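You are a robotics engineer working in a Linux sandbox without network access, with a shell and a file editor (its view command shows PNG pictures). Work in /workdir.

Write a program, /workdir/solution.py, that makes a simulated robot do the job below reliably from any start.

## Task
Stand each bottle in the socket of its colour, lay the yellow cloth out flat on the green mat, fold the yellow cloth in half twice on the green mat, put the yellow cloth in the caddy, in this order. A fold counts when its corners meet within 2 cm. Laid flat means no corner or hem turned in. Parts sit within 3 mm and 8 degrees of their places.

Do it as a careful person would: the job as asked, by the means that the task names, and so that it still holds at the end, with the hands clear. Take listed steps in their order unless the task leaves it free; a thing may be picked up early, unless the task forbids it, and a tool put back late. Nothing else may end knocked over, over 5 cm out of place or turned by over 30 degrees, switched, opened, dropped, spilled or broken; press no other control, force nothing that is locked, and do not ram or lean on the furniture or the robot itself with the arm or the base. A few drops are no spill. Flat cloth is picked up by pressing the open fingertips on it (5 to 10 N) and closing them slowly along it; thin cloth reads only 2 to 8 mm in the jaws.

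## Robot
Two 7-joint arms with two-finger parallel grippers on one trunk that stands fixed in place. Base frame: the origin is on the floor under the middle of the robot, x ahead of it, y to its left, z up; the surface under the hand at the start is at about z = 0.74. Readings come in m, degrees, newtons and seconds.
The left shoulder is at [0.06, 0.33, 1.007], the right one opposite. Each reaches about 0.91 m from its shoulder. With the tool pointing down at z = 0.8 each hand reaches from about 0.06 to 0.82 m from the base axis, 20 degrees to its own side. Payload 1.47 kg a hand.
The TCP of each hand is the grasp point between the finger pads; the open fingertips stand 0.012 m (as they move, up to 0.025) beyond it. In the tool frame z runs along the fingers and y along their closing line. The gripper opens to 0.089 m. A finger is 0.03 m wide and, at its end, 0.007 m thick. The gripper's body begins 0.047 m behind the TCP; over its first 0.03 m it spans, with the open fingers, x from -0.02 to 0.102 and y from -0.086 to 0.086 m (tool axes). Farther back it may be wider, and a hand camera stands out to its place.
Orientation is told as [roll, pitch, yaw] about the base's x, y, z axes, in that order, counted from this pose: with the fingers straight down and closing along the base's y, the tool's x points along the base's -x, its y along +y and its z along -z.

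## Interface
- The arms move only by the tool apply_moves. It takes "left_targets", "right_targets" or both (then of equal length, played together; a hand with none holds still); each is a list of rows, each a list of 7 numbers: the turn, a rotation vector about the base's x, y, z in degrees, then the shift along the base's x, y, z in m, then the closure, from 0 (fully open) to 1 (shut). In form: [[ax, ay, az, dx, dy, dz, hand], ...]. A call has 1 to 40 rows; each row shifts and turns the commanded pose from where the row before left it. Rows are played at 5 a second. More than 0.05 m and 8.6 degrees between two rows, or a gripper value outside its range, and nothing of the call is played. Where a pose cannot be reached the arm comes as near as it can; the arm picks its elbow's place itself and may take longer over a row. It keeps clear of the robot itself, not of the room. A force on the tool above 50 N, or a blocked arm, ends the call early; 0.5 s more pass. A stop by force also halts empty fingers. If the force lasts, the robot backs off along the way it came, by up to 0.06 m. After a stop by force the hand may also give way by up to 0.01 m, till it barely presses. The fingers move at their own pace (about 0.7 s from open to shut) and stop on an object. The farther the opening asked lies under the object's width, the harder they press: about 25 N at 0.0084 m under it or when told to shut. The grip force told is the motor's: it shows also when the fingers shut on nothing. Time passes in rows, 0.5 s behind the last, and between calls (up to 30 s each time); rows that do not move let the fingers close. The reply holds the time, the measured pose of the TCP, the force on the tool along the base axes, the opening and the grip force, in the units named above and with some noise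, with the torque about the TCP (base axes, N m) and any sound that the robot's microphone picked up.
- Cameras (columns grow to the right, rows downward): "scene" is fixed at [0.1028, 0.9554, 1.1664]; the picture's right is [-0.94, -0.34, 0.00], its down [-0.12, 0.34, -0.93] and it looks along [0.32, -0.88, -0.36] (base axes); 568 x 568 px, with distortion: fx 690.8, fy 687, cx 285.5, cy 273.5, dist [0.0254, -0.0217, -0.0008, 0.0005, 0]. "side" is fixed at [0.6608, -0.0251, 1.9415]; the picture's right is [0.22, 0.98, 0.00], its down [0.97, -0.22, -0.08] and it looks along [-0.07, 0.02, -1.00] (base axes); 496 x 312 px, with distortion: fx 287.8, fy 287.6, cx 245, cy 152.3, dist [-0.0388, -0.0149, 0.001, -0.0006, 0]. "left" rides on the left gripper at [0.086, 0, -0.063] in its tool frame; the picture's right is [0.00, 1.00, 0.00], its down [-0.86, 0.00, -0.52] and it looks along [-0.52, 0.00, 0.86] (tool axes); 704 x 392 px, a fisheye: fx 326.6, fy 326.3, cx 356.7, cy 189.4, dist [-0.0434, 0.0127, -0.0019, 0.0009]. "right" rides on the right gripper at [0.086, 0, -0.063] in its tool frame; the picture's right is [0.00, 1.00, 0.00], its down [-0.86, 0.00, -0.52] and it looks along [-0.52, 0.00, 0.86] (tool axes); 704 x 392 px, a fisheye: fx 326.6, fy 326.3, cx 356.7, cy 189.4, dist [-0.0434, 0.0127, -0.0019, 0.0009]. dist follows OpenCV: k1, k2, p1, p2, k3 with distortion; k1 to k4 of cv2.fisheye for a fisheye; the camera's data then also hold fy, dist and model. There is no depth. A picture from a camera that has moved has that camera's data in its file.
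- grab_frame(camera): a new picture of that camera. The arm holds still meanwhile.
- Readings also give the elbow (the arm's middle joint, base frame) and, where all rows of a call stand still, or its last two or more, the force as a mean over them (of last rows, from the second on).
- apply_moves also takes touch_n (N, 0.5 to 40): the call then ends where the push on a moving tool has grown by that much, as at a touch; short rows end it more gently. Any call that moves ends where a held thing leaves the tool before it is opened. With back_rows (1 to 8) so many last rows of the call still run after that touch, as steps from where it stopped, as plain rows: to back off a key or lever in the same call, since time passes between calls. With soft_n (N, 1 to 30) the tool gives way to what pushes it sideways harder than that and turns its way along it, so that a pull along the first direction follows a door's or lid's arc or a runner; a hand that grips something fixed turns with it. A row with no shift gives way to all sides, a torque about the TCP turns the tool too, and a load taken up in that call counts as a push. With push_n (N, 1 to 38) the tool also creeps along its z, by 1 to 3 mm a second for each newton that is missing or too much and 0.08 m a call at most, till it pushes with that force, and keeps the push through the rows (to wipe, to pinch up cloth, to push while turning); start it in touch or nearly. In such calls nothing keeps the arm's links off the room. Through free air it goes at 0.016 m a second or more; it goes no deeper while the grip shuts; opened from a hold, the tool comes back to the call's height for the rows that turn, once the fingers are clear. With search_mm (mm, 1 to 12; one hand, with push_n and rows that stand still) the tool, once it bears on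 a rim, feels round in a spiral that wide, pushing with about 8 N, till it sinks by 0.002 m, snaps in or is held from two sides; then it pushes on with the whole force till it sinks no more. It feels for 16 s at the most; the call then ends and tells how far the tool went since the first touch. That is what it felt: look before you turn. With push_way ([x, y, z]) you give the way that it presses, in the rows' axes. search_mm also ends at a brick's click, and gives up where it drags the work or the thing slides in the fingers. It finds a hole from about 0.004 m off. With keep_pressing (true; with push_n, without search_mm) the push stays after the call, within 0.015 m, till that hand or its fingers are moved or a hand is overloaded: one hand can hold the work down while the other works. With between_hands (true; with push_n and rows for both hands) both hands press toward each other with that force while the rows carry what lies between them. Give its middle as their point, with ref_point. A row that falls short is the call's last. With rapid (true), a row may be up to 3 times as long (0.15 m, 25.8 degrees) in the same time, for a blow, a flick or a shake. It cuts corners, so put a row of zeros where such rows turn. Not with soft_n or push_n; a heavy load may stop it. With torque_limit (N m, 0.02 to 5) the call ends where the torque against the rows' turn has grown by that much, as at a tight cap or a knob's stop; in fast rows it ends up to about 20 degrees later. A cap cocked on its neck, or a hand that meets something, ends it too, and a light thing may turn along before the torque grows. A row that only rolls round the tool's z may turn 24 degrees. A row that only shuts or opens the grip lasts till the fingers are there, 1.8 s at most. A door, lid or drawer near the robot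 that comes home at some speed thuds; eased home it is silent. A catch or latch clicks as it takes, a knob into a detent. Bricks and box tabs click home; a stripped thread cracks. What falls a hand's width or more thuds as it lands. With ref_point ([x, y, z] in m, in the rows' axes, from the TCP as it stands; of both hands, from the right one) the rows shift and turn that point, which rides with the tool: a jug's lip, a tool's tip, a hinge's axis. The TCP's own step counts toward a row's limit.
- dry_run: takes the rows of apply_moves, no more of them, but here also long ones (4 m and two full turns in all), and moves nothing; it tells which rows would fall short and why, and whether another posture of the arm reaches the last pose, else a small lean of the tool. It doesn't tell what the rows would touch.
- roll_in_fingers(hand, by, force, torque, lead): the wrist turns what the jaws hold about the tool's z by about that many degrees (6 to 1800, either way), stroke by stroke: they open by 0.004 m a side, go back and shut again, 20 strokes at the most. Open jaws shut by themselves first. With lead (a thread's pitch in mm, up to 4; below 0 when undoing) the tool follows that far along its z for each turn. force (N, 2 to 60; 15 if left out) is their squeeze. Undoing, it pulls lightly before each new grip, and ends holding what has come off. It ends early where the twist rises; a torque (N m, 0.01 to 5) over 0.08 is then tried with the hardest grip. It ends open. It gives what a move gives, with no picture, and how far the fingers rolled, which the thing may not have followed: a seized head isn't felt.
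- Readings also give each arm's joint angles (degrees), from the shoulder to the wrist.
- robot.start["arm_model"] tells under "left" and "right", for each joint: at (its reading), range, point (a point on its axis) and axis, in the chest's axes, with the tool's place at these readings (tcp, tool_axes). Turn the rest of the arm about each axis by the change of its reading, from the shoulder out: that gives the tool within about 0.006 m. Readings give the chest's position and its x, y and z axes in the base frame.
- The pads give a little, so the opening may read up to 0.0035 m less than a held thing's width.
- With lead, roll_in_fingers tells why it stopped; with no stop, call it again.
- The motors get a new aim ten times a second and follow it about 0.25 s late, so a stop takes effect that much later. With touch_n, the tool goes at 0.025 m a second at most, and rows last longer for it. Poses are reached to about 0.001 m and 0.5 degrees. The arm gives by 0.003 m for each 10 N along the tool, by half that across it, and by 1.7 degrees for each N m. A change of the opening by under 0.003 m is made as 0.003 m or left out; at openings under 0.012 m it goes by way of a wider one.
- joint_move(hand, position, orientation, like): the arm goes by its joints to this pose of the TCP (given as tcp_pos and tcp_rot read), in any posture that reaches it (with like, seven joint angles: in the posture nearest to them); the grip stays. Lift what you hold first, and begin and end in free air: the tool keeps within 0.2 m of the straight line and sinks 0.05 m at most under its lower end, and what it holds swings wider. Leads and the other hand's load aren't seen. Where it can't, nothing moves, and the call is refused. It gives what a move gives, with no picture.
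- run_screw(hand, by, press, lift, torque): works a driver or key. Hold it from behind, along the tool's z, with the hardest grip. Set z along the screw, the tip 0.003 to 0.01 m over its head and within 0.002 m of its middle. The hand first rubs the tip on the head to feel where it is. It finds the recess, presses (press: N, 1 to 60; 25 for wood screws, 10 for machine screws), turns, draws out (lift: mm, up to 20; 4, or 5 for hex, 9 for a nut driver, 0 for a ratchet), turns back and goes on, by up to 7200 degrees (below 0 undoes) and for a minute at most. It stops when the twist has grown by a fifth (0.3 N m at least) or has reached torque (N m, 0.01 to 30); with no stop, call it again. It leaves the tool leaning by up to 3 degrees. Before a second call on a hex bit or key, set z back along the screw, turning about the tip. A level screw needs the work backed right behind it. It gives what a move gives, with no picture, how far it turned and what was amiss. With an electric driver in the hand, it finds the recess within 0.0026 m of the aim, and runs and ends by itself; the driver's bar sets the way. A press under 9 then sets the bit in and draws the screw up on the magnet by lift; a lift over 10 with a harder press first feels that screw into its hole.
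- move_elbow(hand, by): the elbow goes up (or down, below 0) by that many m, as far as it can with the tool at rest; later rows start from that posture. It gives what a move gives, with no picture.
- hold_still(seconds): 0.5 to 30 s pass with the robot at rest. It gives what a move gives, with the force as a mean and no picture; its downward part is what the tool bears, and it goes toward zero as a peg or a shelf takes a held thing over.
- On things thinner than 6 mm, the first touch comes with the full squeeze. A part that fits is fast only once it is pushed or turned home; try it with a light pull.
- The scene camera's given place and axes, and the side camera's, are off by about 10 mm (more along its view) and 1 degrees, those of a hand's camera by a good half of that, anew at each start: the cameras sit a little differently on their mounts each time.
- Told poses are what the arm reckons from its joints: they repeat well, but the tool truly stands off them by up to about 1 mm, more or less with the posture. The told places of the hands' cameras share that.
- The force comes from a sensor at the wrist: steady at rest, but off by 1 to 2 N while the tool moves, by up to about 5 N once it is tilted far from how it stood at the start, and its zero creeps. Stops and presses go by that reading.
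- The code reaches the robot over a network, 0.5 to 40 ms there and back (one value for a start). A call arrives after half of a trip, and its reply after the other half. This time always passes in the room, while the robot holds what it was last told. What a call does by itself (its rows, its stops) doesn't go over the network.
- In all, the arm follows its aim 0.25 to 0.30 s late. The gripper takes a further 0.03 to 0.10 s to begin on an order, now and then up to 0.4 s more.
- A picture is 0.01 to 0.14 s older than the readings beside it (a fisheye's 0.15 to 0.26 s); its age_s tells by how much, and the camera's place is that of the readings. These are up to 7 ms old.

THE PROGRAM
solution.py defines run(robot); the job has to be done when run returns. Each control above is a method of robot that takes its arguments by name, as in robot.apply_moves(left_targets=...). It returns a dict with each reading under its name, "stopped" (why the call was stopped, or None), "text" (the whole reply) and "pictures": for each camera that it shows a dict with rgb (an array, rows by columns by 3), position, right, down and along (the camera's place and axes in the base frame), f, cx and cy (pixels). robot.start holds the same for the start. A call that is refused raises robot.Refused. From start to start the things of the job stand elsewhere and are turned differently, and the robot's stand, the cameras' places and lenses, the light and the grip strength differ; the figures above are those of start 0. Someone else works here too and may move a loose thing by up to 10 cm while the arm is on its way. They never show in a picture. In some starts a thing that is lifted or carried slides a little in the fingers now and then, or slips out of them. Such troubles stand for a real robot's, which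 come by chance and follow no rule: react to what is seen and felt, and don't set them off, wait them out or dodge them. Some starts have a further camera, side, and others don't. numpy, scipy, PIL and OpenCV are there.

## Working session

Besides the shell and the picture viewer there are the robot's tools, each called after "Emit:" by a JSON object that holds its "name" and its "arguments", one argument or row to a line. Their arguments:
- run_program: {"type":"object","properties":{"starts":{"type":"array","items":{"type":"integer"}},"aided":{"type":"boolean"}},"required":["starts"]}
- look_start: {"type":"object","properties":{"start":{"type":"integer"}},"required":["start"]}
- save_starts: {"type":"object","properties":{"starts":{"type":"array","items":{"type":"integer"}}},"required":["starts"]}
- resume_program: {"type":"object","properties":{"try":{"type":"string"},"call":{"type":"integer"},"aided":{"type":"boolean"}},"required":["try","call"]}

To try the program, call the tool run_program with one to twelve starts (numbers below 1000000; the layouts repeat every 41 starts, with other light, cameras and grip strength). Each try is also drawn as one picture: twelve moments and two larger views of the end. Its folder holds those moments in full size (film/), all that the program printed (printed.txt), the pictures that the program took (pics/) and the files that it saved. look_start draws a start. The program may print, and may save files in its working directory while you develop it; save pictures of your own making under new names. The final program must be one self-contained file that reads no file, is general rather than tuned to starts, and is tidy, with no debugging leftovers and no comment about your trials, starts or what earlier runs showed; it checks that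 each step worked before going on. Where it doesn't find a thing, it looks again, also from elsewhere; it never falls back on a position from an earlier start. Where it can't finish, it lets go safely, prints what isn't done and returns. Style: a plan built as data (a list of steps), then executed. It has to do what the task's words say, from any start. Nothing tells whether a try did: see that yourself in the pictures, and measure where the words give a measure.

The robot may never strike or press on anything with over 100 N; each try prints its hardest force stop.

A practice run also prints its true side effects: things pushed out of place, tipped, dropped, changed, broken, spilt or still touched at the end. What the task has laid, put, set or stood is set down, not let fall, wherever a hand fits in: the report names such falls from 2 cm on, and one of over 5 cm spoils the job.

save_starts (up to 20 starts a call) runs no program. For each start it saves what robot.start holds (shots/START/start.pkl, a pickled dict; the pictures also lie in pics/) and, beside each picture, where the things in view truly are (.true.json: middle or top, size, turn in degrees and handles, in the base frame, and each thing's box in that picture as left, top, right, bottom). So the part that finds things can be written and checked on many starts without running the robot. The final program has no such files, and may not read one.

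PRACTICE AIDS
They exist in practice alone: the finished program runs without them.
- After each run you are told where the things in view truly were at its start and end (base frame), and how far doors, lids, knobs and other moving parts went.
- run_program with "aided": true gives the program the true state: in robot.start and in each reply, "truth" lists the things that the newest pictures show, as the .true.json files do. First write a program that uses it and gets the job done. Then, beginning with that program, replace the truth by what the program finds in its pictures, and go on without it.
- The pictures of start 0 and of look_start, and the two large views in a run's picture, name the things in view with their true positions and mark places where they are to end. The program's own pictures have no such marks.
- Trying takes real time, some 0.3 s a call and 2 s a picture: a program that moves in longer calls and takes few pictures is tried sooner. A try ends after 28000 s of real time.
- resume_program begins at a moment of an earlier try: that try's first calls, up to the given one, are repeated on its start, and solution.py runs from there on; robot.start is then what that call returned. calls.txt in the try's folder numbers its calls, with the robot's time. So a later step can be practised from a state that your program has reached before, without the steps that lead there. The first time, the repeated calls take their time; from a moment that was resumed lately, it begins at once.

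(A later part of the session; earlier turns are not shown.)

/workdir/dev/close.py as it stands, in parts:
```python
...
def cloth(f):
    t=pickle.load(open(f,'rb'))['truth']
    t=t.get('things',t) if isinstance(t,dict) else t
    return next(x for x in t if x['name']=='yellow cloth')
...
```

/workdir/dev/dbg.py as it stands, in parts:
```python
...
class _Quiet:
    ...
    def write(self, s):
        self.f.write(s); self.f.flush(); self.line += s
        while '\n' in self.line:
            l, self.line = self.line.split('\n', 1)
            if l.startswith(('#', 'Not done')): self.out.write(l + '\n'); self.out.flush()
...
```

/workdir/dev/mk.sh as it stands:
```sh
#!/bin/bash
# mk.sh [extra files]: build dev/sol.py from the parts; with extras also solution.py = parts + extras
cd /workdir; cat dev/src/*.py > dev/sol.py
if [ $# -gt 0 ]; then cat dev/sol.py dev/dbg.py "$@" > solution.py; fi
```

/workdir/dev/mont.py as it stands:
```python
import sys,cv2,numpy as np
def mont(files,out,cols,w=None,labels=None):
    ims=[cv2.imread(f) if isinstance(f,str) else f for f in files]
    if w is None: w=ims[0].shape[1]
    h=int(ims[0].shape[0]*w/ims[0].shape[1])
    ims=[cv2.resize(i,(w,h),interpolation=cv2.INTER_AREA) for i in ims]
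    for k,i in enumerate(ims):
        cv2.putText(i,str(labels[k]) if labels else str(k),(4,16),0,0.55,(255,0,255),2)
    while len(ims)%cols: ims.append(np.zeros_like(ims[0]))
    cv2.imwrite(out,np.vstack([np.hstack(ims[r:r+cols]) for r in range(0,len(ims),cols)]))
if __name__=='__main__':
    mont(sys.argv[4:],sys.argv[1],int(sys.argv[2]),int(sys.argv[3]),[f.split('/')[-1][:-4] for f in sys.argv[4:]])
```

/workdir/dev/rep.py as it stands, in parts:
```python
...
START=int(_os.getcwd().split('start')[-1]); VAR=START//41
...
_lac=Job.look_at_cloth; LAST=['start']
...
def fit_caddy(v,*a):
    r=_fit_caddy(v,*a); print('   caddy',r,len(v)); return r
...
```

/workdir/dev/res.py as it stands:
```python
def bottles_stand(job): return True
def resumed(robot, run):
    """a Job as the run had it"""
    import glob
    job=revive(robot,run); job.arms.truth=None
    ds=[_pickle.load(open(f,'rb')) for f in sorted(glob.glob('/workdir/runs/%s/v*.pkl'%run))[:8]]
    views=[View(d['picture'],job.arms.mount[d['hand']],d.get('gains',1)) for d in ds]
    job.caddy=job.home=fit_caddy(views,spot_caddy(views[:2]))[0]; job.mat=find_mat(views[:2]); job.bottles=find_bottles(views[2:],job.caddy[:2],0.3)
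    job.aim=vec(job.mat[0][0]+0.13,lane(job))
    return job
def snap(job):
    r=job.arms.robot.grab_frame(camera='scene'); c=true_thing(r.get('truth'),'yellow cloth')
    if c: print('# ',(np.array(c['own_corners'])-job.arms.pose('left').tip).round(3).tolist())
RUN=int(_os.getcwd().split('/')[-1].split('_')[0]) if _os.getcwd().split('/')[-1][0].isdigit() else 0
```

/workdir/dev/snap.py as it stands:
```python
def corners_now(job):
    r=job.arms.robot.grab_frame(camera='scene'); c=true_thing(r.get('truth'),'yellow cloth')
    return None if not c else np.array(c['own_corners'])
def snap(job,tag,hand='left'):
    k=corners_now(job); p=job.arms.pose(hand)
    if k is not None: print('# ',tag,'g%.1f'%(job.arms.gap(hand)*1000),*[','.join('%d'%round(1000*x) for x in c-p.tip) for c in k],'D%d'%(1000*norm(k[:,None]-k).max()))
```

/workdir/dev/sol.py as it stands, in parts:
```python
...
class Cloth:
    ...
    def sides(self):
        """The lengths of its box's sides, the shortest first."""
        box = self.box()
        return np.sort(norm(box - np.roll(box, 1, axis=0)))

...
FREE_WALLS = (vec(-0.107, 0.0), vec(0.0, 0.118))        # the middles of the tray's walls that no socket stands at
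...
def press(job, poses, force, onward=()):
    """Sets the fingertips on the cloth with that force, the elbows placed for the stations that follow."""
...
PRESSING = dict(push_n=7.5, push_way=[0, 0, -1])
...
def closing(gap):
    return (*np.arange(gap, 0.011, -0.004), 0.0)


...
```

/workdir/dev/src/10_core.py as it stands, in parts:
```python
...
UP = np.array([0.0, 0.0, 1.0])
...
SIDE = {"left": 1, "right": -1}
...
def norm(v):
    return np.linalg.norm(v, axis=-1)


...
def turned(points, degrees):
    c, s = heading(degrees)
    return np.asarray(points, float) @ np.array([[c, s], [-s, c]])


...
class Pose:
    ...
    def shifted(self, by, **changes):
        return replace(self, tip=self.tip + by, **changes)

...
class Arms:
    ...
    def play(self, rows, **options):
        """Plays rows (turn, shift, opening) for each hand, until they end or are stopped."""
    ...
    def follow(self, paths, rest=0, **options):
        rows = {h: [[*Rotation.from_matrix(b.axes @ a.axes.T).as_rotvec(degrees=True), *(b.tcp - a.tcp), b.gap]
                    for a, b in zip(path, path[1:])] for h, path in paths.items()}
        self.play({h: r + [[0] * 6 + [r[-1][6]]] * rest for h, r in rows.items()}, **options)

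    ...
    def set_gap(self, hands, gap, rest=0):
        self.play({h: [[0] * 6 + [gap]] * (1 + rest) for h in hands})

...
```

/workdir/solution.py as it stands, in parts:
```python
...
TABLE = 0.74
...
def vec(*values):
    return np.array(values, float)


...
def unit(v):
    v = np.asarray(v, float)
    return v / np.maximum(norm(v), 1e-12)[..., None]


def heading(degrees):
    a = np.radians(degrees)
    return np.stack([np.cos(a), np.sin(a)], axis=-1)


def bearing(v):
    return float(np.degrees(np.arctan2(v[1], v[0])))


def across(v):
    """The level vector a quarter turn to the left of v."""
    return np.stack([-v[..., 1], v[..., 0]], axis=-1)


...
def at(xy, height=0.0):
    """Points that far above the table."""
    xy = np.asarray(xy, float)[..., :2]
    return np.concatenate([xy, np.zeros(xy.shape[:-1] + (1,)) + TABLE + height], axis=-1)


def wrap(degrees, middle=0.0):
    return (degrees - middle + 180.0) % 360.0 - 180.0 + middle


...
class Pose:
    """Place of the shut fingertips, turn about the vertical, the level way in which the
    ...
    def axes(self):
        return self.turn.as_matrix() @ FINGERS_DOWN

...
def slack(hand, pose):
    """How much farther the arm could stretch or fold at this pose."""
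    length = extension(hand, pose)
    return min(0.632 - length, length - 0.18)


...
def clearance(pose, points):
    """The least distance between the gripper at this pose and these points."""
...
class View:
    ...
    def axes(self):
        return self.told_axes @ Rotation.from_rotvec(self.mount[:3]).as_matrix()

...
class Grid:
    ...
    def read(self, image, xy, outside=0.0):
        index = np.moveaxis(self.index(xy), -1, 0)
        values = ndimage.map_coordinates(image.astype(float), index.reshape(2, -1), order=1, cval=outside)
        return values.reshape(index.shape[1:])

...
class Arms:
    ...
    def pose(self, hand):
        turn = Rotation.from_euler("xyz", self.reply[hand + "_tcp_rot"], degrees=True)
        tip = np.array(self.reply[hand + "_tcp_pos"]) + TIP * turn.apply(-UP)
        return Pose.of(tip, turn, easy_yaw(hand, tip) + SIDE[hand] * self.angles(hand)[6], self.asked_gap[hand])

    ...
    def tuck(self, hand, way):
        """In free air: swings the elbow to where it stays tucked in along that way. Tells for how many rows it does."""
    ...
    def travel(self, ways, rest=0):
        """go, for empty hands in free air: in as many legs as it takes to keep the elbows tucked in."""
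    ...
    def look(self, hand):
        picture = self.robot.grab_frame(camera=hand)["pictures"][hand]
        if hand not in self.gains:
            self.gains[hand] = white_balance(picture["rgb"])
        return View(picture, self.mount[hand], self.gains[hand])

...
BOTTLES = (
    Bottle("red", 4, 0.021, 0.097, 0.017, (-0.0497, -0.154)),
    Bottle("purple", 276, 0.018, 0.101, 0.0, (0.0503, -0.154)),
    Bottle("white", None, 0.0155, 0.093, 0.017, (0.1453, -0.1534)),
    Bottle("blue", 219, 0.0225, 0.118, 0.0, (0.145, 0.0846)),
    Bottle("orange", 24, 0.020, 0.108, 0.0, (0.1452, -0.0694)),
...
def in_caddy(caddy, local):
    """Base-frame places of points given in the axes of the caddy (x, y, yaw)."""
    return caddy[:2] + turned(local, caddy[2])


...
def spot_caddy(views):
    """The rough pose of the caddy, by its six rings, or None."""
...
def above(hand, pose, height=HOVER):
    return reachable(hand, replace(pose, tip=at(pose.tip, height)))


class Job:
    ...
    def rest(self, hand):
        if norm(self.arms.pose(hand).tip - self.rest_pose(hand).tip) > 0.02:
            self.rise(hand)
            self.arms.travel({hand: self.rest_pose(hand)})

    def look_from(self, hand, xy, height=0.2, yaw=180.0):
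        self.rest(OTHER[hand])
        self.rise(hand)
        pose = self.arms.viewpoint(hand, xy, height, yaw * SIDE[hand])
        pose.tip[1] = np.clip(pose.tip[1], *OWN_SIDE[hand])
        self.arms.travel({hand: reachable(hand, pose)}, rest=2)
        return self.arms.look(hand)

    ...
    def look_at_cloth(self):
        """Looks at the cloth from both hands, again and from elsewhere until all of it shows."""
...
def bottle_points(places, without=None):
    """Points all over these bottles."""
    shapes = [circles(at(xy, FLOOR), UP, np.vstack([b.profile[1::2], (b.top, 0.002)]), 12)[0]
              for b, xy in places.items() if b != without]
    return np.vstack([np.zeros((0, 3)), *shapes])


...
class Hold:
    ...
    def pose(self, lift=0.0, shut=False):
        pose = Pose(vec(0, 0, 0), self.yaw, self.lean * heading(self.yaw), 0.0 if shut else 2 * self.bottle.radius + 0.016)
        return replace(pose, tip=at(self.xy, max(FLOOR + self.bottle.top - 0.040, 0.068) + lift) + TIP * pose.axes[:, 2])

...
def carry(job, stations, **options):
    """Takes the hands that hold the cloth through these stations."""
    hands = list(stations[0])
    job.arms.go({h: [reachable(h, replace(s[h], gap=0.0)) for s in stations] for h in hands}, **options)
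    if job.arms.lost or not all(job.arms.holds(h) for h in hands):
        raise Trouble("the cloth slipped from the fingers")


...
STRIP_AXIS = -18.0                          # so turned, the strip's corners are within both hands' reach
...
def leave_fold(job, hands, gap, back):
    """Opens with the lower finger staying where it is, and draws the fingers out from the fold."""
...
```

View /workdir/dev/m1.png

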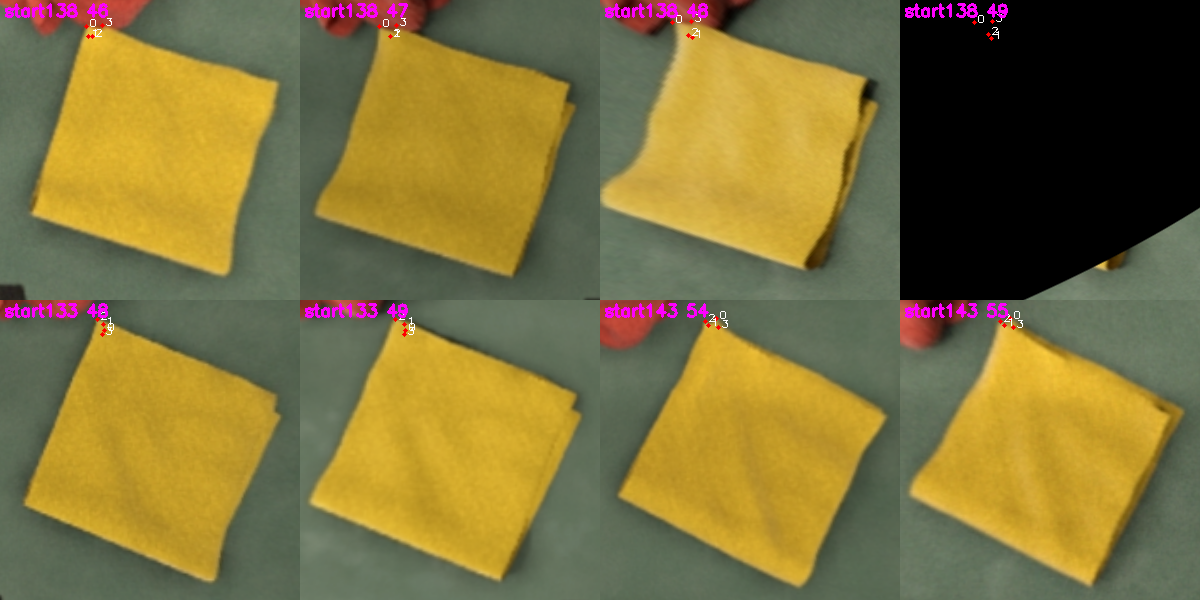

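```bash
cd /workdir; for s in 122 123 127; do echo "-- $s"; awk '/^== stow/{f=1} f' runs/064_start$s/log.txt | grep -v caddy | head -14 | cut -c1-140; done; sed -n '/^def scoop/,/^def stowed/p' runs/064_start123/solution.py | head -32; cd dev; python3 rect.py 0.15 3 064_start122:41,45 064_start123:45,49 064_start127:33,37
```

```text
-- 122
== stow call? 540.4
   . n14 t544.2 r3 r[0.2699, -0.3202, 0.9988] y-180 l[-0.0, 0.0] F[-0.6, 0.5, 0.0] g88.9 b[-0.38  1.22] p[-0.4   1.22] 
   . n16 t548.0 r4 l[0.447, -0.0007, 0.9392] y150 l[19.0, -11.0] F[-0.4, 0.2, 0.3] g88.9 b[0.25 1.31] p[0.25 1.31] 
   . n12 t551.0 r4 l[0.4505, -0.0005, 0.9404] y220 l[17.0, 14.0] F[-0.4, 0.3, 0.0] g88.9 b[0.2  1.29] p[0.2  1.29] 
   . n19 t556.3 r7 l[0.5596, 0.3456, 0.885] y84 l[0.0, -0.0] F[-0.2, 0.3, 0.2] g42.9 b[0.22 1.28] p[0.22 1.28] 
   . n4 t557.7 r3 l[0.5597, 0.3454, 0.7543] y84 l[-0.0, -0.0] F[0.6, 0.9, 0.2] g42.9 b[0.2  1.24] p[0.19 1.24] 
   . n3 t558.9 r5 l[0.5599, 0.3446, 0.7434] y84 l[-0.0, -0.0] F[-0.5, 0.4, 1.9] g42.9 b[0.19 1.23] p[0.19 1.23] 
   . n3 t560.1 r8 l[0.5602, 0.3446, 0.7429] y84 l[0.0, 0.0] F[-1.3, 0.4, 7.8] g43.3 b[0.19 1.23] p[0.19 1.23] 
   . n9 t562.5 r13 l[0.5418, 0.3462, 0.7438] y84 l[0.0, 0.0] F[1.7, 0.6, 5.5] g4.7 b[0.2  1.24] p[0.2  1.24] 
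   . n17 t566.5 r22 l[0.398, 0.3619, 1.0072] y84 l[-0.0, -0.0] F[-0.2, 0.0, 0.0] g4.7 b[0.3 1.3] p[0.3 1.3] 
   . n19 t571.0 r19 l[0.3847, 0.0023, 1.0086] y222 l[-0.0, -0.0] F[-0.1, 0.3, 0.0] g4.3 b[0.23 1.3 ] p[0.23 1.3 ] 
   . n15 t574.6 r12 l[0.5028, -0.1268, 0.9998] y222 l[0.0, 0.0] F[0.0, 0.2, 0.1] g4.3 b[0.14 1.24] p[0.14 1.24] 
   . n19 t579.0 r19 l[0.3585, 0.0329, 0.764] y222 l[20.0, -22.0] F[0.2, 0.1, 0.2] g4.3 b[0.2  1.29] p[0.2  1.29] 
   . n2 t580.0 r4 l[0.367, 0.024, 0.7708] y222 l[20.0, -22.0] F[0.0, 0.0, 0.4] g28.5 b[0.21 1.29] p[0.21 1.29] 
-- 123
== stow call? 567.3
   . n14 t570.9 r2 r[0.2692, -0.3189, 1.0002] y-180 l[0.0, 1.0] F[-0.6, 0.1, 1.1] g88.8 b[-0.39  1.22] p[-0.35  1.23] 
   . n16 t574.7 r2 l[0.4731, 0.0237, 0.9401] y150 l[19.0, -11.0] F[0.1, 0.4, 0.8] g88.4 b[0.26 1.31] p[0.26 1.31] 
   . n12 t577.7 r3 l[0.4749, 0.0014, 0.9399] y220 l[17.0, 14.0] F[0.1, 0.6, 0.3] g88.4 b[0.17 1.27] p[0.17 1.27] 
   . n19 t582.4 r7 l[0.6063, 0.3455, 0.8858] y83 l[0.0, 0.0] F[-0.1, 0.4, 0.3] g43.6 b[0.19 1.25] p[0.19 1.24] 
   . n4 t583.8 r3 l[0.6063, 0.3464, 0.7542] y83 l[0.0, 0.0] F[0.2, 0.6, 0.3] g43.6 b[0.18 1.2 ] p[0.18 1.2 ] 
   . n3 t585.0 r5 l[0.6055, 0.3458, 0.743] y83 l[0.0, 0.0] F[0.3, 0.3, 1.4] g43.6 b[0.17 1.2 ] p[0.17 1.2 ] 
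   . n3 t586.1 r6 l[0.606, 0.346, 0.742] y83 l[0.0, 0.0] F[-0.4, 0.3, 6.6] g44.0 b[0.17 1.2 ] p[0.17 1.2 ] 
   . n9 t588.5 r16 l[0.5884, 0.3477, 0.7434] y83 l[0.0, 0.0] F[1.6, 0.3, 5.7] g4.4 b[0.18 1.21] p[0.18 1.21] 
   . n17 t592.4 r29 l[0.444, 0.3657, 1.0057] y83 l[-0.0, -0.0] F[0.1, -0.2, -0.1] g4.0 b[0.3  1.31] p[0.3  1.31] 
   . n20 t597.1 r30 l[0.4063, 0.0936, 1.0094] y226 l[0.0, 0.0] F[0.0, 0.2, -0.3] g4.0 b[0.25 1.3 ] p[0.25 1.3 ] 
   . n15 t600.6 r12 l[0.5301, -0.0295, 1.0004] y225 l[0.0, 0.0] F[-0.3, 0.3, 0.0] g4.0 b[0.17 1.26] p[0.17 1.26] 
   . n19 t605.4 r20 l[0.3771, 0.1228, 0.7643] y225 l[21.0, -21.0] F[-0.1, 0.2, 0.9] g4.0 b[0.22 1.3 ] p[0.22 1.3 ] 
   . n2 t606.3 r3 l[0.3853, 0.1131, 0.771] y225 l[21.0, -21.0] F[-0.2, 0.5, 1.0] g28.0 b[0.22 1.3 ] p[0.22 1.3 ] 
-- 127
== stow call? 409.2
   . n14 t413.0 r3 r[0.2698, -0.32, 0.9998] y-180 l[0.0, 0.0] F[-0.3, 0.5, 0.0] g88.8 b[-0.37  1.22] p[-0.38  1.22] 
   . n16 t416.7 r3 l[0.4471, 0.0006, 0.94] y150 l[19.0, -11.0] F[0.3, 0.2, 0.4] g88.8 b[0.25 1.31] p[0.25 1.31] 
   . n12 t419.7 r3 l[0.4496, 0.0, 0.94] y220 l[17.0, 14.0] F[0.5, 0.1, 0.2] g88.8 b[0.2  1.29] p[0.2  1.29] 
   . n19 t424.5 r4 l[0.5559, 0.3502, 0.8851] y82 l[0.0, 0.0] F[0.3, -0.2, 0.9] g44.4 b[0.22 1.28] p[0.22 1.28] 
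   . n4 t426.0 r2 l[0.556, 0.3497, 0.7541] y82 l[0.0, -0.0] F[0.3, -0.1, 0.7] g44.4 b[0.21 1.24] p[0.2  1.24] 
   . n3 t427.1 r3 l[0.5559, 0.3496, 0.7434] y82 l[0.0, -0.0] F[0.3, -0.3, 2.1] g44.4 b[0.2  1.24] p[0.21 1.24] 
   . n3 t428.3 r3 l[0.556, 0.3494, 0.7428] y82 l[0.0, 0.0] F[-0.2, -0.6, 6.6] g44.9 b[0.2  1.24] p[0.2  1.24] 
   . n9 t430.6 r9 l[0.5381, 0.3529, 0.744] y82 l[0.0, 0.0] F[1.9, -0.6, 5.2] g3.2 b[0.21 1.25] p[0.2  1.25] 
   . n17 t434.6 r23 l[0.394, 0.3716, 1.0061] y82 l[-0.0, -0.0] F[0.4, -0.4, -0.1] g2.9 b[0.29 1.3 ] p[0.29 1.3 ] 
   . n19 t439.5 r22 l[0.3865, 0.0045, 1.0103] y222 l[-0.0, -0.0] F[0.4, 0.0, 0.3] g1.9 b[0.23 1.3 ] p[0.23 1.3 ] 
   . n15 t443.0 r10 l[0.5035, -0.1259, 0.9997] y222 l[0.0, -0.0] F[0.3, -0.2, 0.2] g1.9 b[0.15 1.24] p[0.15 1.24] 
   . n19 t447.5 r23 l[0.3585, 0.0342, 0.7652] y221 l[20.0, -22.0] F[0.8, -0.8, 1.2] g1.9 b[0.2  1.29] p[0.2  1.29] 
   . n2 t448.5 r3 l[0.3662, 0.0256, 0.7711] y221 l[20.0, -22.0] F[0.4, 0.4, 0.5] g28.1 b[0.2  1.29] p[0.2  1.29] 
```

View /workdir/dev/m1.png

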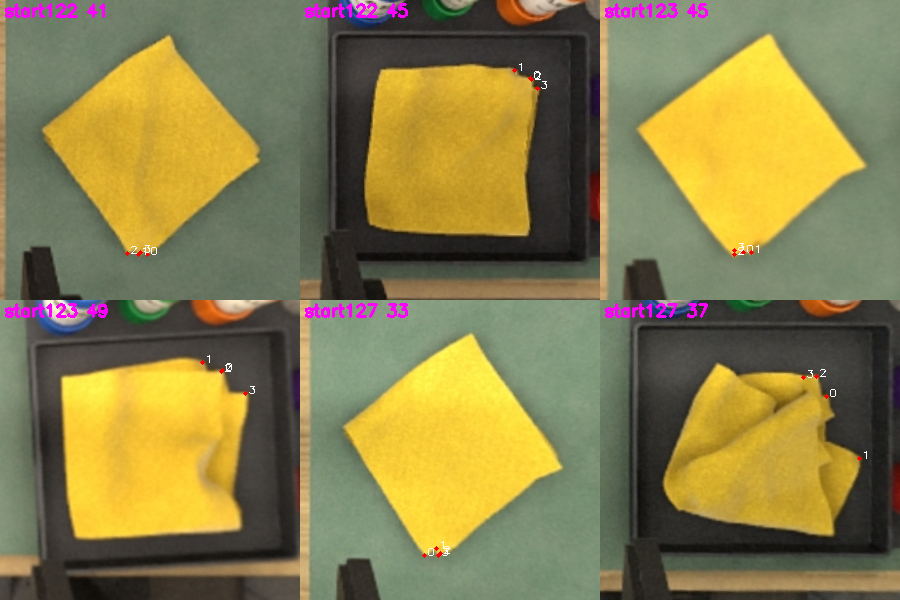

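```bash
cd /workdir/dev; cp -r src src_v5; cat > z1.py <<'EOF'
LAY=((0.09,0.19,0),(0.09,0.150,0),(0.06,0.132,5),(0.02,0.10,15),(-0.03,0.05,25),(-0.066,0.018,30))
def scoop(job,lean=45,gap=0.04,deep=0.02,yaw0=90):
    arms,box=job.arms,job.cloth.box()
    middles=(box+np.roll(box,1,axis=0))/2; k=np.argmin(middles@heading(STRIP_AXIS))
    way=unit(across(box[k]-box[k-1])); edge=middles[k]
    hold=Pose(vec(0,0,0),bearing(way)+yaw0,lean*way); rising=hold.axes[:,1]*np.sign(hold.axes[2,1])
    def low(inside,height,gap): return replace(hold,tip=at(edge+inside*way,height)+rising*gap/2,gap=gap)
    job.rest('right')
    print('# slack',slack('left',low(-0.025,0.007,gap)))
    arms.travel({'left':above('left',low(-0.025,0,gap))})
    arms.tuck('left',[low(-0.025,0.007,gap),low(deep,0.005,gap)])
    arms.go({'left':[low(-0.025,0.03,gap),low(-0.02,0.012,gap)]})
    arms.go({'left':low(-0.02,0.0,gap)},step=0.003,touch_n=2); h=(arms.pose('left').tip-rising*gap/2)[2]-TABLE; print('# touch',arms.touched,round(h,4))
    snap(job,'before'); arms.look('left')
    arms.go({'left':low(deep,h+0.0005,gap)},step=0.006,rest=1); snap(job,'under'); arms.look('left')
    arms.go({'left':replace(low(deep+0.004,h+0.003,0.004),gap=0.0)},step=0.004,rest=1); snap(job,'shut'); arms.look('left')
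    carry(job,[{'left':replace(hold,tip=at(edge+a*way,z),lean=l*way)} for a,z,l in ((0.05,0.06,25),(0.11,0.15,5),(0.12,0.19,0),(0.12,0.23,0))],step=0.02,rest=2)
    snap(job,'hang'); arms.look('left')
    return way,hold.yaw
def lay(job,way0,yaw0):
    arms=job.arms; way=heading(job.caddy[2]); yaw=yaw0+wrap(bearing(way)-bearing(way0))
    st=[{'left':Pose(at(job.caddy[:2]+a*way,z),yaw,l*way)} for a,z,l in ((0.0,0.23,0),*LAY)]
    print('# clear',[round(clearance(replace(s['left'],gap=0.02),bottle_points(job.bottles)),3) for s in st])
    carry(job,st[:3],step=0.02,rest=3); snap(job,'over'); arms.look('left')
    carry(job,st[3:5],step=0.012); snap(job,'half'); arms.look('left')
    carry(job,st[5:],step=0.012); snap(job,'laid'); arms.look('left')
    job.aim=job.caddy[:2]; leave_fold(job,['left'],0.024,0.02)
def go(robot):
    run={138:'126_start138',133:'126_start133',143:'126_start143'}[START]
    job=resumed(robot,run); LAST[0]='even_out'
    if START!=138: 
        job.arms.truth=None; views=[job.look_from('left',in_caddy(job.caddy,(0.04,-0.07)),yaw=y) for y in (150,220)]
        job.caddy=fit_caddy(views,spot_caddy(views))[0]; job.bottles={b:in_caddy(job.caddy,b.socket) for b in BOTTLES}
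    job.bottles={b:in_caddy(job.caddy,b.socket) for b in BOTTLES}
    saved_look(job,run,{138:46,133:48,143:54}[START]); print('# caddy',job.caddy)
    w,y=scoop(job); lay(job,w,y); LAST[0]='stow'; job.look_at_cloth()
def run(robot):
    try: go(robot)
    except Trouble as e: print('# TROUBLE',e, open('log.txt').read().split('\n')[-2][-150:])
EOF
./mk.sh dev/rep.py dev/res.py dev/snap.py dev/z1.py; sed -n '/^def saved_look/,/^def stroke/p' x16.py | head -3 > sl.py; ./mk.sh dev/rep.py dev/res.py dev/snap.py dev/sl.py dev/z1.py; grep -c "def saved_look" ../solution.py; grep -h "caddy (array" ../runs/126_start1{38,33,43}/log.txt | tail -30 | cut -c1-80 | awk 'NR%3==0'
```

```text
1
   caddy (array([ 0.4243, -0.0407, -0.2751]), 409) 2
   caddy (array([  0.4599,   0.0676, 357.179 ]), 3108) 8
   caddy (array([  0.4583,   0.0588, 357.0426]), 363) 2
   caddy (array([  0.6133,   0.1047, 273.5921]), 417) 2
   caddy (array([  0.6175,  -0.0261, 273.5292]), 300) 2
```

Emit:
{"name": "resume_program", "arguments": {
  "try": "126_start138",
  "call": 325,
  "aided": true
}}

```text
start 138: the program ran to its end; ended at 651 s after 32 calls; force stops 0; side effects: none; picture: runs/127_start138/film.png
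truly, at the start (base frame, m): bike wash bottle middle [0.368, -0.117, 0.803], turned -110.0 degrees; wet lube bottle middle [0.36, -0.039, 0.799], turned -97.0 degrees; chain cleaner bottle middle [0.37, 0.035, 0.798], turned -84.0 degrees; dry lube bottle middle [0.472, 0.037, 0.799], turned -70.0 degrees; frame polish bottle middle [0.465, -0.035, 0.794], turned -70.0 degrees; tyre sealant bottle middle [0.474, -0.115, 0.801], turned -70.0 degrees; yellow cloth middle [0.482, 0.352, 0.758], its own corners [[0.503, 0.206, 0.741], [0.501, 0.352, 0.741], [0.369, 0.461, 0.741], [0.581, 0.38, 0.741]], 30% lying open; green mat top [0.56, 0.125, 0.74], turned -90.0 degrees; caddy top [0.425, -0.041, 0.744], turned -90.0 degrees; care caddy middle [0.46, -0.075, 0.755], turned -90.0 degrees; folded red jersey middle [0.455, -0.375, 0.771], turned -89.0 degrees; folded red jersey middle [0.465, -0.371, 0.75], turned -91.0 degrees
truly, at the end (base frame, m): bike wash bottle middle [0.57, 0.043, 0.803], turned -105.0 degrees; wet lube bottle middle [0.57, -0.034, 0.799], turned -97.0 degrees; chain cleaner bottle middle [0.569, -0.111, 0.798], turned -88.0 degrees; dry lube bottle middle [0.57, -0.196, 0.799], turned -71.0 degrees; frame polish bottle middle [0.475, -0.195, 0.794], turned -70.0 degrees; tyre sealant bottle middle [0.375, -0.194, 0.801], turned -70.0 degrees; yellow cloth middle [0.417, -0.04, 0.752], its own corners [[0.488, 0.042, 0.753], [0.467, 0.014, 0.745], [0.48, 0.033, 0.745], [0.487, 0.037, 0.748]], 25% lying open; green mat top [0.56, 0.125, 0.74], turned -90.0 degrees; caddy top [0.425, -0.041, 0.744], turned -90.0 degrees; folded red jersey middle [0.455, -0.375, 0.771], turned -89.0 degrees; care caddy middle [0.46, -0.075, 0.755], turned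 -90.0 degrees; folded red jersey middle [0.465, -0.371, 0.75], turned -91.0 degrees
# caddy [ 0.4243 -0.0405 -0.2914]
# slack 0.04270360880802021
# touch True 0.0034
#  before g38.7 179,29,-8 172,25,-17 172,23,-13 180,16,-9 D14
#  under g38.7 144,43,-7 137,39,-17 138,37,-14 144,30,-8 D14
#  shut g5.2 151,40,3 148,36,-8 148,35,-7 152,27,2 D14
#  hang g4.7 23,74,-140 -20,57,-146 10,69,-150 15,64,-149 D46
# clear [0.169, 0.083, 0.048, 0.065, 0.068, 0.043, 0.039]
#  over g4.7 6,78,-135 -45,58,-140 -35,68,-144 -2,72,-144 D55
#  half g4.7 70,80,-93 22,58,-95 35,69,-86 66,74,-94 D52
#  laid g4.7 128,81,-5 108,54,-13 121,72,-13 127,77,-10 D34
# look 9 stow A0.26 box 149 154 157 165 f10 s9 |0.25 z 13 5 5 8 D36 4,12 -7,-21 -1,1 4,7 t651
```

```bash
cd /workdir/dev; cat > al.py <<'EOF'
import glob,cv2,sys,numpy as np
from mont import mont
# al.py cols run[:slice] : hand pictures (cut round the fingers) and scene pictures in order
ims=[]
for r in sys.argv[2:]:
    r,_,sl=r.partition(':'); fs=sorted(glob.glob('/workdir/runs/%s*/pics/*.png'%r),key=lambda f:int(f.split('/')[-1].split('_')[0]))
    fs=[f for f in fs if 'left' in f or 'right' in f]
    if sl: fs=eval('fs[%s]'%sl)
    ims+=[cv2.imread(f)[60:390,157:557] for f in fs]
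mont([cv2.resize(np.uint8(255*(i/255.)**0.75),None,fx=0.75,fy=0.75,interpolation=cv2.INTER_AREA) for i in ims],'m1.png',int(sys.argv[1]))
EOF
python3 al.py 4 127_start138:1:9
```

```text
(no output)
```

View /workdir/dev/m1.png

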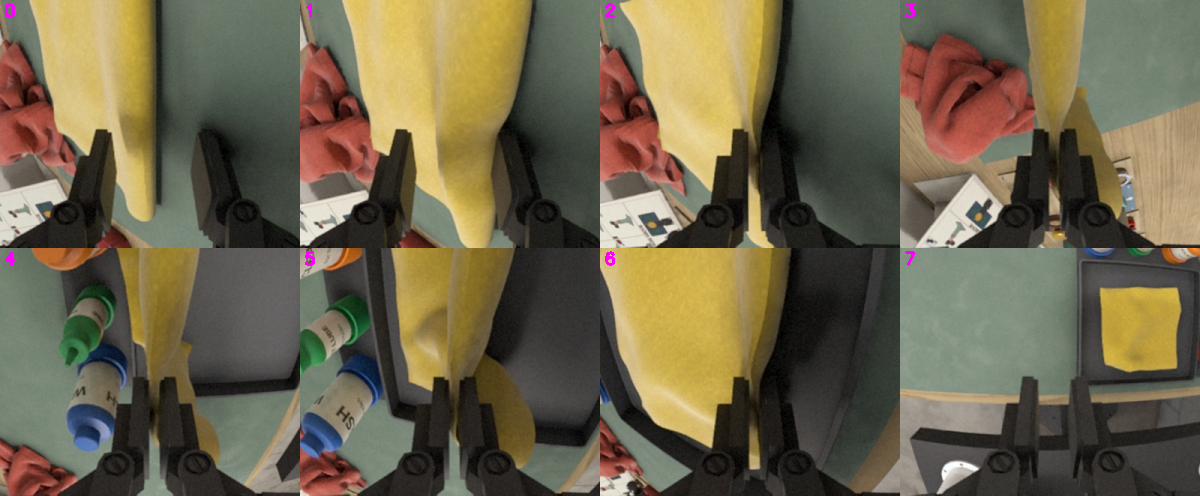

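```bash
cd /workdir/dev; cat > z2.py <<'EOF'
SWEEP=((-0.12,0.23,0),(-0.12,0.16,0),(-0.07,0.12,10),(0.0,0.075,25),(0.09,0.055,25),(0.15,0.035,15),(0.176,0.012,8))
def lay(job,way0,yaw0):
    arms=job.arms; wall=FREE_WALLS[1]; edge=in_caddy(job.caddy,wall); way=turned(unit(wall),job.caddy[2]); yaw=yaw0+wrap(bearing(way)-bearing(way0))
    st=[{'left':Pose(at(edge-a*way,z),yaw,l*way)} for a,z,l in SWEEP]
    print('# clear',[round(clearance(replace(s['left'],gap=0.02),bottle_points(job.bottles)),3) for s in st])
    carry(job,st[:2],step=0.02,rest=3); snap(job,'over'); arms.look('left')
    carry(job,st[2:4],step=0.015); snap(job,'rim'); arms.look('left')
    carry(job,st[4:5],step=0.015); snap(job,'half'); arms.look('left')
    carry(job,st[5:],step=0.012); snap(job,'laid'); arms.look('left')
    job.aim=job.caddy[:2]; gap=0.03
    arms.play({'left':[[0,0,0,*(-gap/8*way),0.001,gap]]*4}); snap(job,'open'); arms.look('left')
    arms.go({'left':arms.pose('left').shifted(0.07*UP)},step=0.015)
EOF
./mk.sh dev/rep.py dev/res.py dev/snap.py dev/sl.py dev/z1.py dev/z2.py
```

```text
(no output)
```

Emit:
{"name": "resume_program", "arguments": {
  "try": "126_start138",
  "call": 325,
  "aided": true
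}}

```text
start 138: the program ran to its end; ended at 660 s after 42 calls; force stops 0; side effects: none; picture: runs/128_start138/film.png
truly, at the start (base frame, m): bike wash bottle middle [0.368, -0.117, 0.803], turned -110.0 degrees; wet lube bottle middle [0.36, -0.039, 0.799], turned -97.0 degrees; chain cleaner bottle middle [0.37, 0.035, 0.798], turned -84.0 degrees; dry lube bottle middle [0.472, 0.037, 0.799], turned -70.0 degrees; frame polish bottle middle [0.465, -0.035, 0.794], turned -70.0 degrees; tyre sealant bottle middle [0.474, -0.115, 0.801], turned -70.0 degrees; yellow cloth middle [0.482, 0.352, 0.758], its own corners [[0.503, 0.206, 0.741], [0.501, 0.352, 0.741], [0.369, 0.461, 0.741], [0.581, 0.38, 0.741]], 30% lying open; green mat top [0.56, 0.125, 0.74], turned -90.0 degrees; caddy top [0.425, -0.041, 0.744], turned -90.0 degrees; care caddy middle [0.46, -0.075, 0.755], turned -90.0 degrees; folded red jersey middle [0.455, -0.375, 0.771], turned -89.0 degrees; folded red jersey middle [0.465, -0.371, 0.75], turned -91.0 degrees
truly, at the end (base frame, m): bike wash bottle middle [0.57, 0.043, 0.803], turned -105.0 degrees; wet lube bottle middle [0.57, -0.034, 0.799], turned -97.0 degrees; chain cleaner bottle middle [0.569, -0.111, 0.798], turned -88.0 degrees; dry lube bottle middle [0.57, -0.196, 0.799], turned -71.0 degrees; frame polish bottle middle [0.475, -0.195, 0.794], turned -70.0 degrees; tyre sealant bottle middle [0.375, -0.194, 0.801], turned -70.0 degrees; yellow cloth middle [0.425, -0.029, 0.748], its own corners [[0.345, 0.043, 0.749], [0.359, 0.051, 0.745], [0.36, 0.055, 0.751], [0.363, 0.056, 0.752]], 27% lying open; green mat top [0.56, 0.125, 0.74], turned -90.0 degrees; caddy top [0.425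, -0.041, 0.744], turned -90.0 degrees; folded red jersey middle [0.455, -0.375, 0.771], turned -89.0 degrees; care caddy middle [0.46, -0.075, 0.755], turned -90.0 degrees; folded red jersey middle [0.465, -0.371, 0.75], turned -91.0 degrees
# caddy [ 0.4243 -0.0405 -0.2914]
# slack 0.04270360880802021
# touch True 0.0032
#  before g38.7 179,29,-7 172,25,-16 172,23,-12 180,16,-8 D14
#  under g38.7 144,42,-7 137,38,-17 138,36,-14 144,29,-8 D14
#  shut g9.9 151,40,3 149,36,-7 149,34,-6 154,26,3 D15
#  hang g3.9 18,59,-149 -22,40,-152 8,53,-159 19,46,-160 D44
# clear [0.207, 0.165, 0.092, 0.034, 0.04, 0.022, 0.012]
#  over g3.9 -73,19,-145 -46,-19,-152 -60,7,-159 -52,15,-159 D47
#  rim g3.9 -77,113,-72 -51,83,-74 -65,113,-74 -58,120,-73 D39
#  half g3.9 -79,131,-39 -56,111,-54 -66,133,-54 -61,137,-53 D33
#  laid g4.4 -79,141,-4 -66,148,-9 -65,153,-3 -62,153,-2 D20
#  open g29.6 -79,156,-7 -65,164,-11 -64,168,-5 -61,169,-4 D22
# look 11 stow A0.28 box 154 162 166 175 f10 s3 |0.27 z 9 5 11 12 D22 -9,-11 2,0 2,5 4,6 t660
```

```bash
cd /workdir/dev; cat > z3.py <<'EOF'
ORDER=[]
def layers(job,tag,way):
    k=corners_now(job)
    if k is None: return
    if not ORDER: ORDER.extend(np.argsort(k[:,2]))
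    k=k[ORDER]; q=turned(k[:,:2]-k[0,:2],-bearing(way))
    print('# ',tag,'g%.1f'%(job.arms.gap('left')*1000),*['%d,%d'%tuple(np.round(1000*x)) for x in q[1:]],'z',*np.round(1000*(k[:,2]-.74)).astype(int),'D%d'%(1000*norm(k[:,None]-k).max()))
def ridge(job):
    box=job.cloth.box(); middles=(box+np.roll(box,1,axis=0))/2; k=np.argmin(middles@heading(STRIP_AXIS))
    return middles[k],unit(across(box[k]-box[k-1]))
def scoop(job,lean=45,gap=0.04,deep=0.02,left=0.0):
    arms=job.arms; edge,way=ridge(job); edge=edge+left*across(way)
    hold=Pose(vec(0,0,0),bearing(way)+90,lean*way); rising=hold.axes[:,1]*np.sign(hold.axes[2,1])
    def low(inside,height,gap): return replace(hold,tip=at(edge+inside*way,height)+rising*gap/2,gap=gap)
    job.rest('right')
    arms.travel({'left':above('left',low(-0.015,0,gap))})
    arms.tuck('left',[low(-0.015,0.007,gap),low(deep,0.005,gap)])
    arms.go({'left':[low(-0.015,0.03,gap),low(-0.012,0.010,gap)]})
    arms.go({'left':low(-0.012,0.0,gap)},step=0.003,touch_n=2); h=(arms.pose('left').tip-rising*gap/2)[2]-TABLE
    arms.go({'left':low(deep,h+0.0005,gap)},step=0.006); arms.look('left')
    arms.go({'left':replace(low(deep+0.002,h+0.002,0.004),gap=0.0)},step=0.004,rest=1); arms.look('left')
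    return edge,way,hold.yaw
def pin_peel(job,left=0.0,flap=0.03):
    arms=job.arms; edge,way=ridge(job); side=across(way); half=job.cloth.sides().mean()/2; ax=bearing(way)
    def pose(hand,along,lat,height=0.0,roll=0.0): return Pose(at(edge+along*way+lat*side,height),ax+270*SIDE[hand],-SIDE[hand]*roll*side,0.0)
    def gath(shut,gap,pitch): return [shut.shifted(np.append(-g/2*way,0),gap=g,lean=shut.lean+pitch*way) for g in closing(gap)]
    pin=gath(pose('left',flap,left,0.001,10),flap+0.016,4); ruck=gath(pose('right',0.04,-half+0.015,0.002,14),0.045,3)
    press(job,{'left':pin[0],'right':ruck[0]},7.5)
    arms.follow({'right':ruck},**PRESSING)
    carry(job,[{'right':pose('right',flap,-half+0.015,0.03,20)},{'right':pose('right',flap+0.01,-half+0.02,0.045,20)}],step=0.012,rest=1); arms.look('left')
    arms.follow({'left':pin},**PRESSING); arms.look('left')
    arms.set_gap(['right'],0.03); arms.go({'right':arms.pose('right').shifted(vec(*-0.04*side,0.05))}); job.rest('right')
    return edge+left*side,way,pin[0].yaw
def cycle(job,name,grip,**kw):
    arms=job.arms
    edge,way,yaw=grip(job,**kw); print('#',name,kw,'gap %.1f'%(1000*arms.gap('left')))
    P=lambda a,z,l:{'left':Pose(at(edge+a*way,z),yaw,l*way)}
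    carry(job,[P(0.05,0.06,20),P(0.11,0.15,5),P(0.14,0.19,0),P(0.2,0.2,0)],step=0.02,rest=2); snap(job,'hang'); arms.look('left')
    carry(job,[P(0.2,0.16,0),P(0.15,0.12,10),P(0.08,0.065,25),P(0.045,0.035,15),P(0.025,0.012,8)],step=0.015)
    gap=0.03; arms.play({'left':[[0,0,0,*(-gap/8*way),0.001,gap]]*4}); arms.go({'left':arms.pose('left').shifted(0.07*UP)},step=0.015)
    layers(job,'laid',way); _lac(job)
def go(robot):
    run={138:'126_start138',133:'126_start133',143:'126_start143'}[START]
    job=resumed(robot,run); LAST[0]='even_out'; job.bottles={b:in_caddy(job.caddy,b.socket) for b in BOTTLES}
    saved_look(job,run,{138:46,133:48,143:54}[START]); layers(job,'first',ridge(job)[1])
    for name,grip,kw in CYCLES: cycle(job,name,grip,**kw)
def run(robot):
    try: go(robot)
    except Trouble as e: print('# TROUBLE',e, open('log.txt').read().split('\n')[-2][-150:])
EOF
cat > zc.py <<'EOF'
CYCLES=[('scoop',scoop,dict(deep=0.008)),('scoop',scoop,dict(deep=0.008,left=0.025)),('peel',pin_peel,dict(left=0.025))]
EOF
./mk.sh dev/rep.py dev/res.py dev/snap.py dev/sl.py dev/z3.py dev/zc.py
```

```text
(no output)
```

Emit:
{"name": "resume_program", "arguments": {
  "try": "126_start138",
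  "call": 325,
  "aided": true
}}

```text
start 138: the program ran to its end; ended at 722 s after 70 calls; force stops 0; side effects: none; picture: runs/129_start138/film.png
truly, at the start (base frame, m): bike wash bottle middle [0.368, -0.117, 0.803], turned -110.0 degrees; wet lube bottle middle [0.36, -0.039, 0.799], turned -97.0 degrees; chain cleaner bottle middle [0.37, 0.035, 0.798], turned -84.0 degrees; dry lube bottle middle [0.472, 0.037, 0.799], turned -70.0 degrees; frame polish bottle middle [0.465, -0.035, 0.794], turned -70.0 degrees; tyre sealant bottle middle [0.474, -0.115, 0.801], turned -70.0 degrees; yellow cloth middle [0.482, 0.352, 0.758], its own corners [[0.503, 0.206, 0.741], [0.501, 0.352, 0.741], [0.369, 0.461, 0.741], [0.581, 0.38, 0.741]], 30% lying open; green mat top [0.56, 0.125, 0.74], turned -90.0 degrees; caddy top [0.425, -0.041, 0.744], turned -90.0 degrees; care caddy middle [0.46, -0.075, 0.755], turned -90.0 degrees; folded red jersey middle [0.455, -0.375, 0.771], turned -89.0 degrees; folded red jersey middle [0.465, -0.371, 0.75], turned -91.0 degrees
truly, at the end (base frame, m): bike wash bottle middle [0.57, 0.043, 0.803], turned -105.0 degrees; wet lube bottle middle [0.57, -0.034, 0.799], turned -97.0 degrees; chain cleaner bottle middle [0.569, -0.111, 0.798], turned -88.0 degrees; dry lube bottle middle [0.57, -0.196, 0.799], turned -71.0 degrees; frame polish bottle middle [0.475, -0.195, 0.794], turned -70.0 degrees; tyre sealant bottle middle [0.375, -0.194, 0.801], turned -70.0 degrees; yellow cloth middle [0.598, 0.298, 0.748], its own corners [[0.678, 0.367, 0.771], [0.657, 0.324, 0.741], [0.683, 0.338, 0.766], [0.686, 0.343, 0.774]], 26% lying open; green mat top [0.56, 0.125, 0.74], turned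 -90.0 degrees; caddy top [0.425, -0.041, 0.744], turned -90.0 degrees; new bearing middle [0.588, 0.613, 0.762], turned -90.0 degrees; scrap tin middle [0.675, 0.575, 0.754], turned -90.0 degrees; red junior jersey middle [0.773, 0.35, 0.771], its own corners (two of the hem, then the upper outer ends) [[0.694, 0.344, 0.741], [0.766, 0.353, 0.741], [0.822, 0.251, 0.741], [0.718, 0.426, 0.741]], the middle of its top edge [0.857, 0.327, 0.745], 21% lying open; short black stem middle [0.78, 0.623, 0.778], turned 0.0 degrees; care caddy middle [0.46, -0.075, 0.755], turned -90.0 degrees
#  first g14.8 1,-2 11,-6 5,6 z 1 5 9 10 D14
# scoop {'deep': 0.008} gap 4.4
#  hang g4.4 6,75,-143 -5,80,-144 2,66,-156 4,68,-152 D19
#  laid g30.4 15,-12 23,-14 23,1 z 1 14 10 29 D36
# scoop {'deep': 0.008, 'left': 0.025} gap 3.9
#  hang g3.6 -5,48,-141 -20,11,-134 -2,27,-150 -3,34,-154 D40
#  laid g29.9 36,19 43,25 30,33 z 1 1 8 27 D51
# pinched 13.3 from 45
# pinched 6.8 from 46
# peel {'left': 0.025} gap 6.5
#  hang g3.6 23,63,-111 -8,42,-113 -1,56,-131 4,54,-127 D37
#  laid g29.6 19,22 20,28 4,48 z 1 26 34 31 D56
```

```bash
cd /workdir/dev; python3 - <<'EOF'
s=open('z3.py').read()
s=s.replace("""P(0.14,0.19,0),P(0.2,0.2,0)],step=0.02,rest=2); snap(job,'hang'); arms.look('left')""","""P(0.12,0.19,0)],step=0.02)
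    edge=vec(job.mat[0][0]+0.16,0.28); yaw+=STRIP_AXIS-bearing(way); way=heading(STRIP_AXIS)
    carry(job,[P(0.2,0.19,0)],step=0.02,rest=2); snap(job,'hang'); arms.look('left')""")
s=s.replace("    gap=0.03; arms.play","    layers(job,'held',way); gap=0.03; arms.play")
open('z3.py','w').write(s)
EOF
./mk.sh dev/rep.py dev/res.py dev/snap.py dev/sl.py dev/z3.py dev/zc.py
```

```text
(no output)
```

Emit:
{"name": "resume_program", "arguments": {
  "try": "126_start138",
  "call": 325,
  "aided": true
}}

```text
start 138: the program ran to its end; ended at 722 s after 76 calls; force stops 0; side effects: none; picture: runs/130_start138/film.png
truly, at the start (base frame, m): bike wash bottle middle [0.368, -0.117, 0.803], turned -110.0 degrees; wet lube bottle middle [0.36, -0.039, 0.799], turned -97.0 degrees; chain cleaner bottle middle [0.37, 0.035, 0.798], turned -84.0 degrees; dry lube bottle middle [0.472, 0.037, 0.799], turned -70.0 degrees; frame polish bottle middle [0.465, -0.035, 0.794], turned -70.0 degrees; tyre sealant bottle middle [0.474, -0.115, 0.801], turned -70.0 degrees; yellow cloth middle [0.482, 0.352, 0.758], its own corners [[0.503, 0.206, 0.741], [0.501, 0.352, 0.741], [0.369, 0.461, 0.741], [0.581, 0.38, 0.741]], 30% lying open; green mat top [0.56, 0.125, 0.74], turned -90.0 degrees; caddy top [0.425, -0.041, 0.744], turned -90.0 degrees; care caddy middle [0.46, -0.075, 0.755], turned -90.0 degrees; folded red jersey middle [0.455, -0.375, 0.771], turned -89.0 degrees; folded red jersey middle [0.465, -0.371, 0.75], turned -91.0 degrees
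truly, at the end (base frame, m): bike wash bottle middle [0.57, 0.043, 0.803], turned -105.0 degrees; wet lube bottle middle [0.57, -0.034, 0.799], turned -97.0 degrees; chain cleaner bottle middle [0.569, -0.111, 0.798], turned -88.0 degrees; dry lube bottle middle [0.57, -0.196, 0.799], turned -71.0 degrees; frame polish bottle middle [0.475, -0.195, 0.794], turned -70.0 degrees; tyre sealant bottle middle [0.375, -0.194, 0.801], turned -70.0 degrees; yellow cloth middle [0.528, 0.244, 0.744], its own corners [[0.612, 0.312, 0.748], [0.574, 0.301, 0.741], [0.61, 0.314, 0.741], [0.61, 0.311, 0.745]], 25% lying open; green mat top [0.56, 0.125, 0.74], turned -90.0 degrees; caddy top [0.425, -0.041, 0.744], turned -90.0 degrees; care caddy middle [0.46, -0.075, 0.755], turned -90.0 degrees; new bearing middle [0.588, 0.613, 0.762], turned -90.0 degrees; red junior jersey middle [0.773, 0.349, 0.772], its own corners (two of the hem, then the upper outer ends) [[0.694, 0.344, 0.741], [0.766, 0.353, 0.741], [0.822, 0.251, 0.741], [0.718, 0.426, 0.741]], the middle of its top edge [0.857, 0.327, 0.745], 20% lying open; scrap tin middle [0.675, 0.575, 0.754], turned -90.0 degrees
#  first g14.8 1,-2 11,-6 5,6 z 1 5 9 10 D14
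# scoop {'deep': 0.008} gap 4.7
#  hang g4.4 49,49,-147 7,72,-147 26,50,-156 31,51,-155 D47
#  held g4.4 11,-9 14,-6 11,1 z 1 3 5 10 D15
#  laid g30.4 11,-9 14,-6 12,1 z 1 3 5 10 D15
# scoop {'deep': 0.008, 'left': 0.025} gap 3.9
#  hang g3.6 35,42,-146 -2,56,-141 24,41,-151 25,38,-152 D39
#  held g3.9 13,-5 17,-7 16,-1 z 1 3 5 9 D18
#  laid g29.9 14,-5 18,-8 17,-1 z 1 3 5 9 D20
# pinched 6.8 from 45
# pinched 7.3 from 46
# peel {'left': 0.025} gap 6.8
#  hang g4.7 53,67,-114 4,65,-117 37,59,-123 39,59,-124 D49
#  held g4.7 29,23 31,20 33,21 z 1 1 5 8 D39
#  laid g29.6 30,23 31,21 33,22 z 1 1 5 8 D40
```

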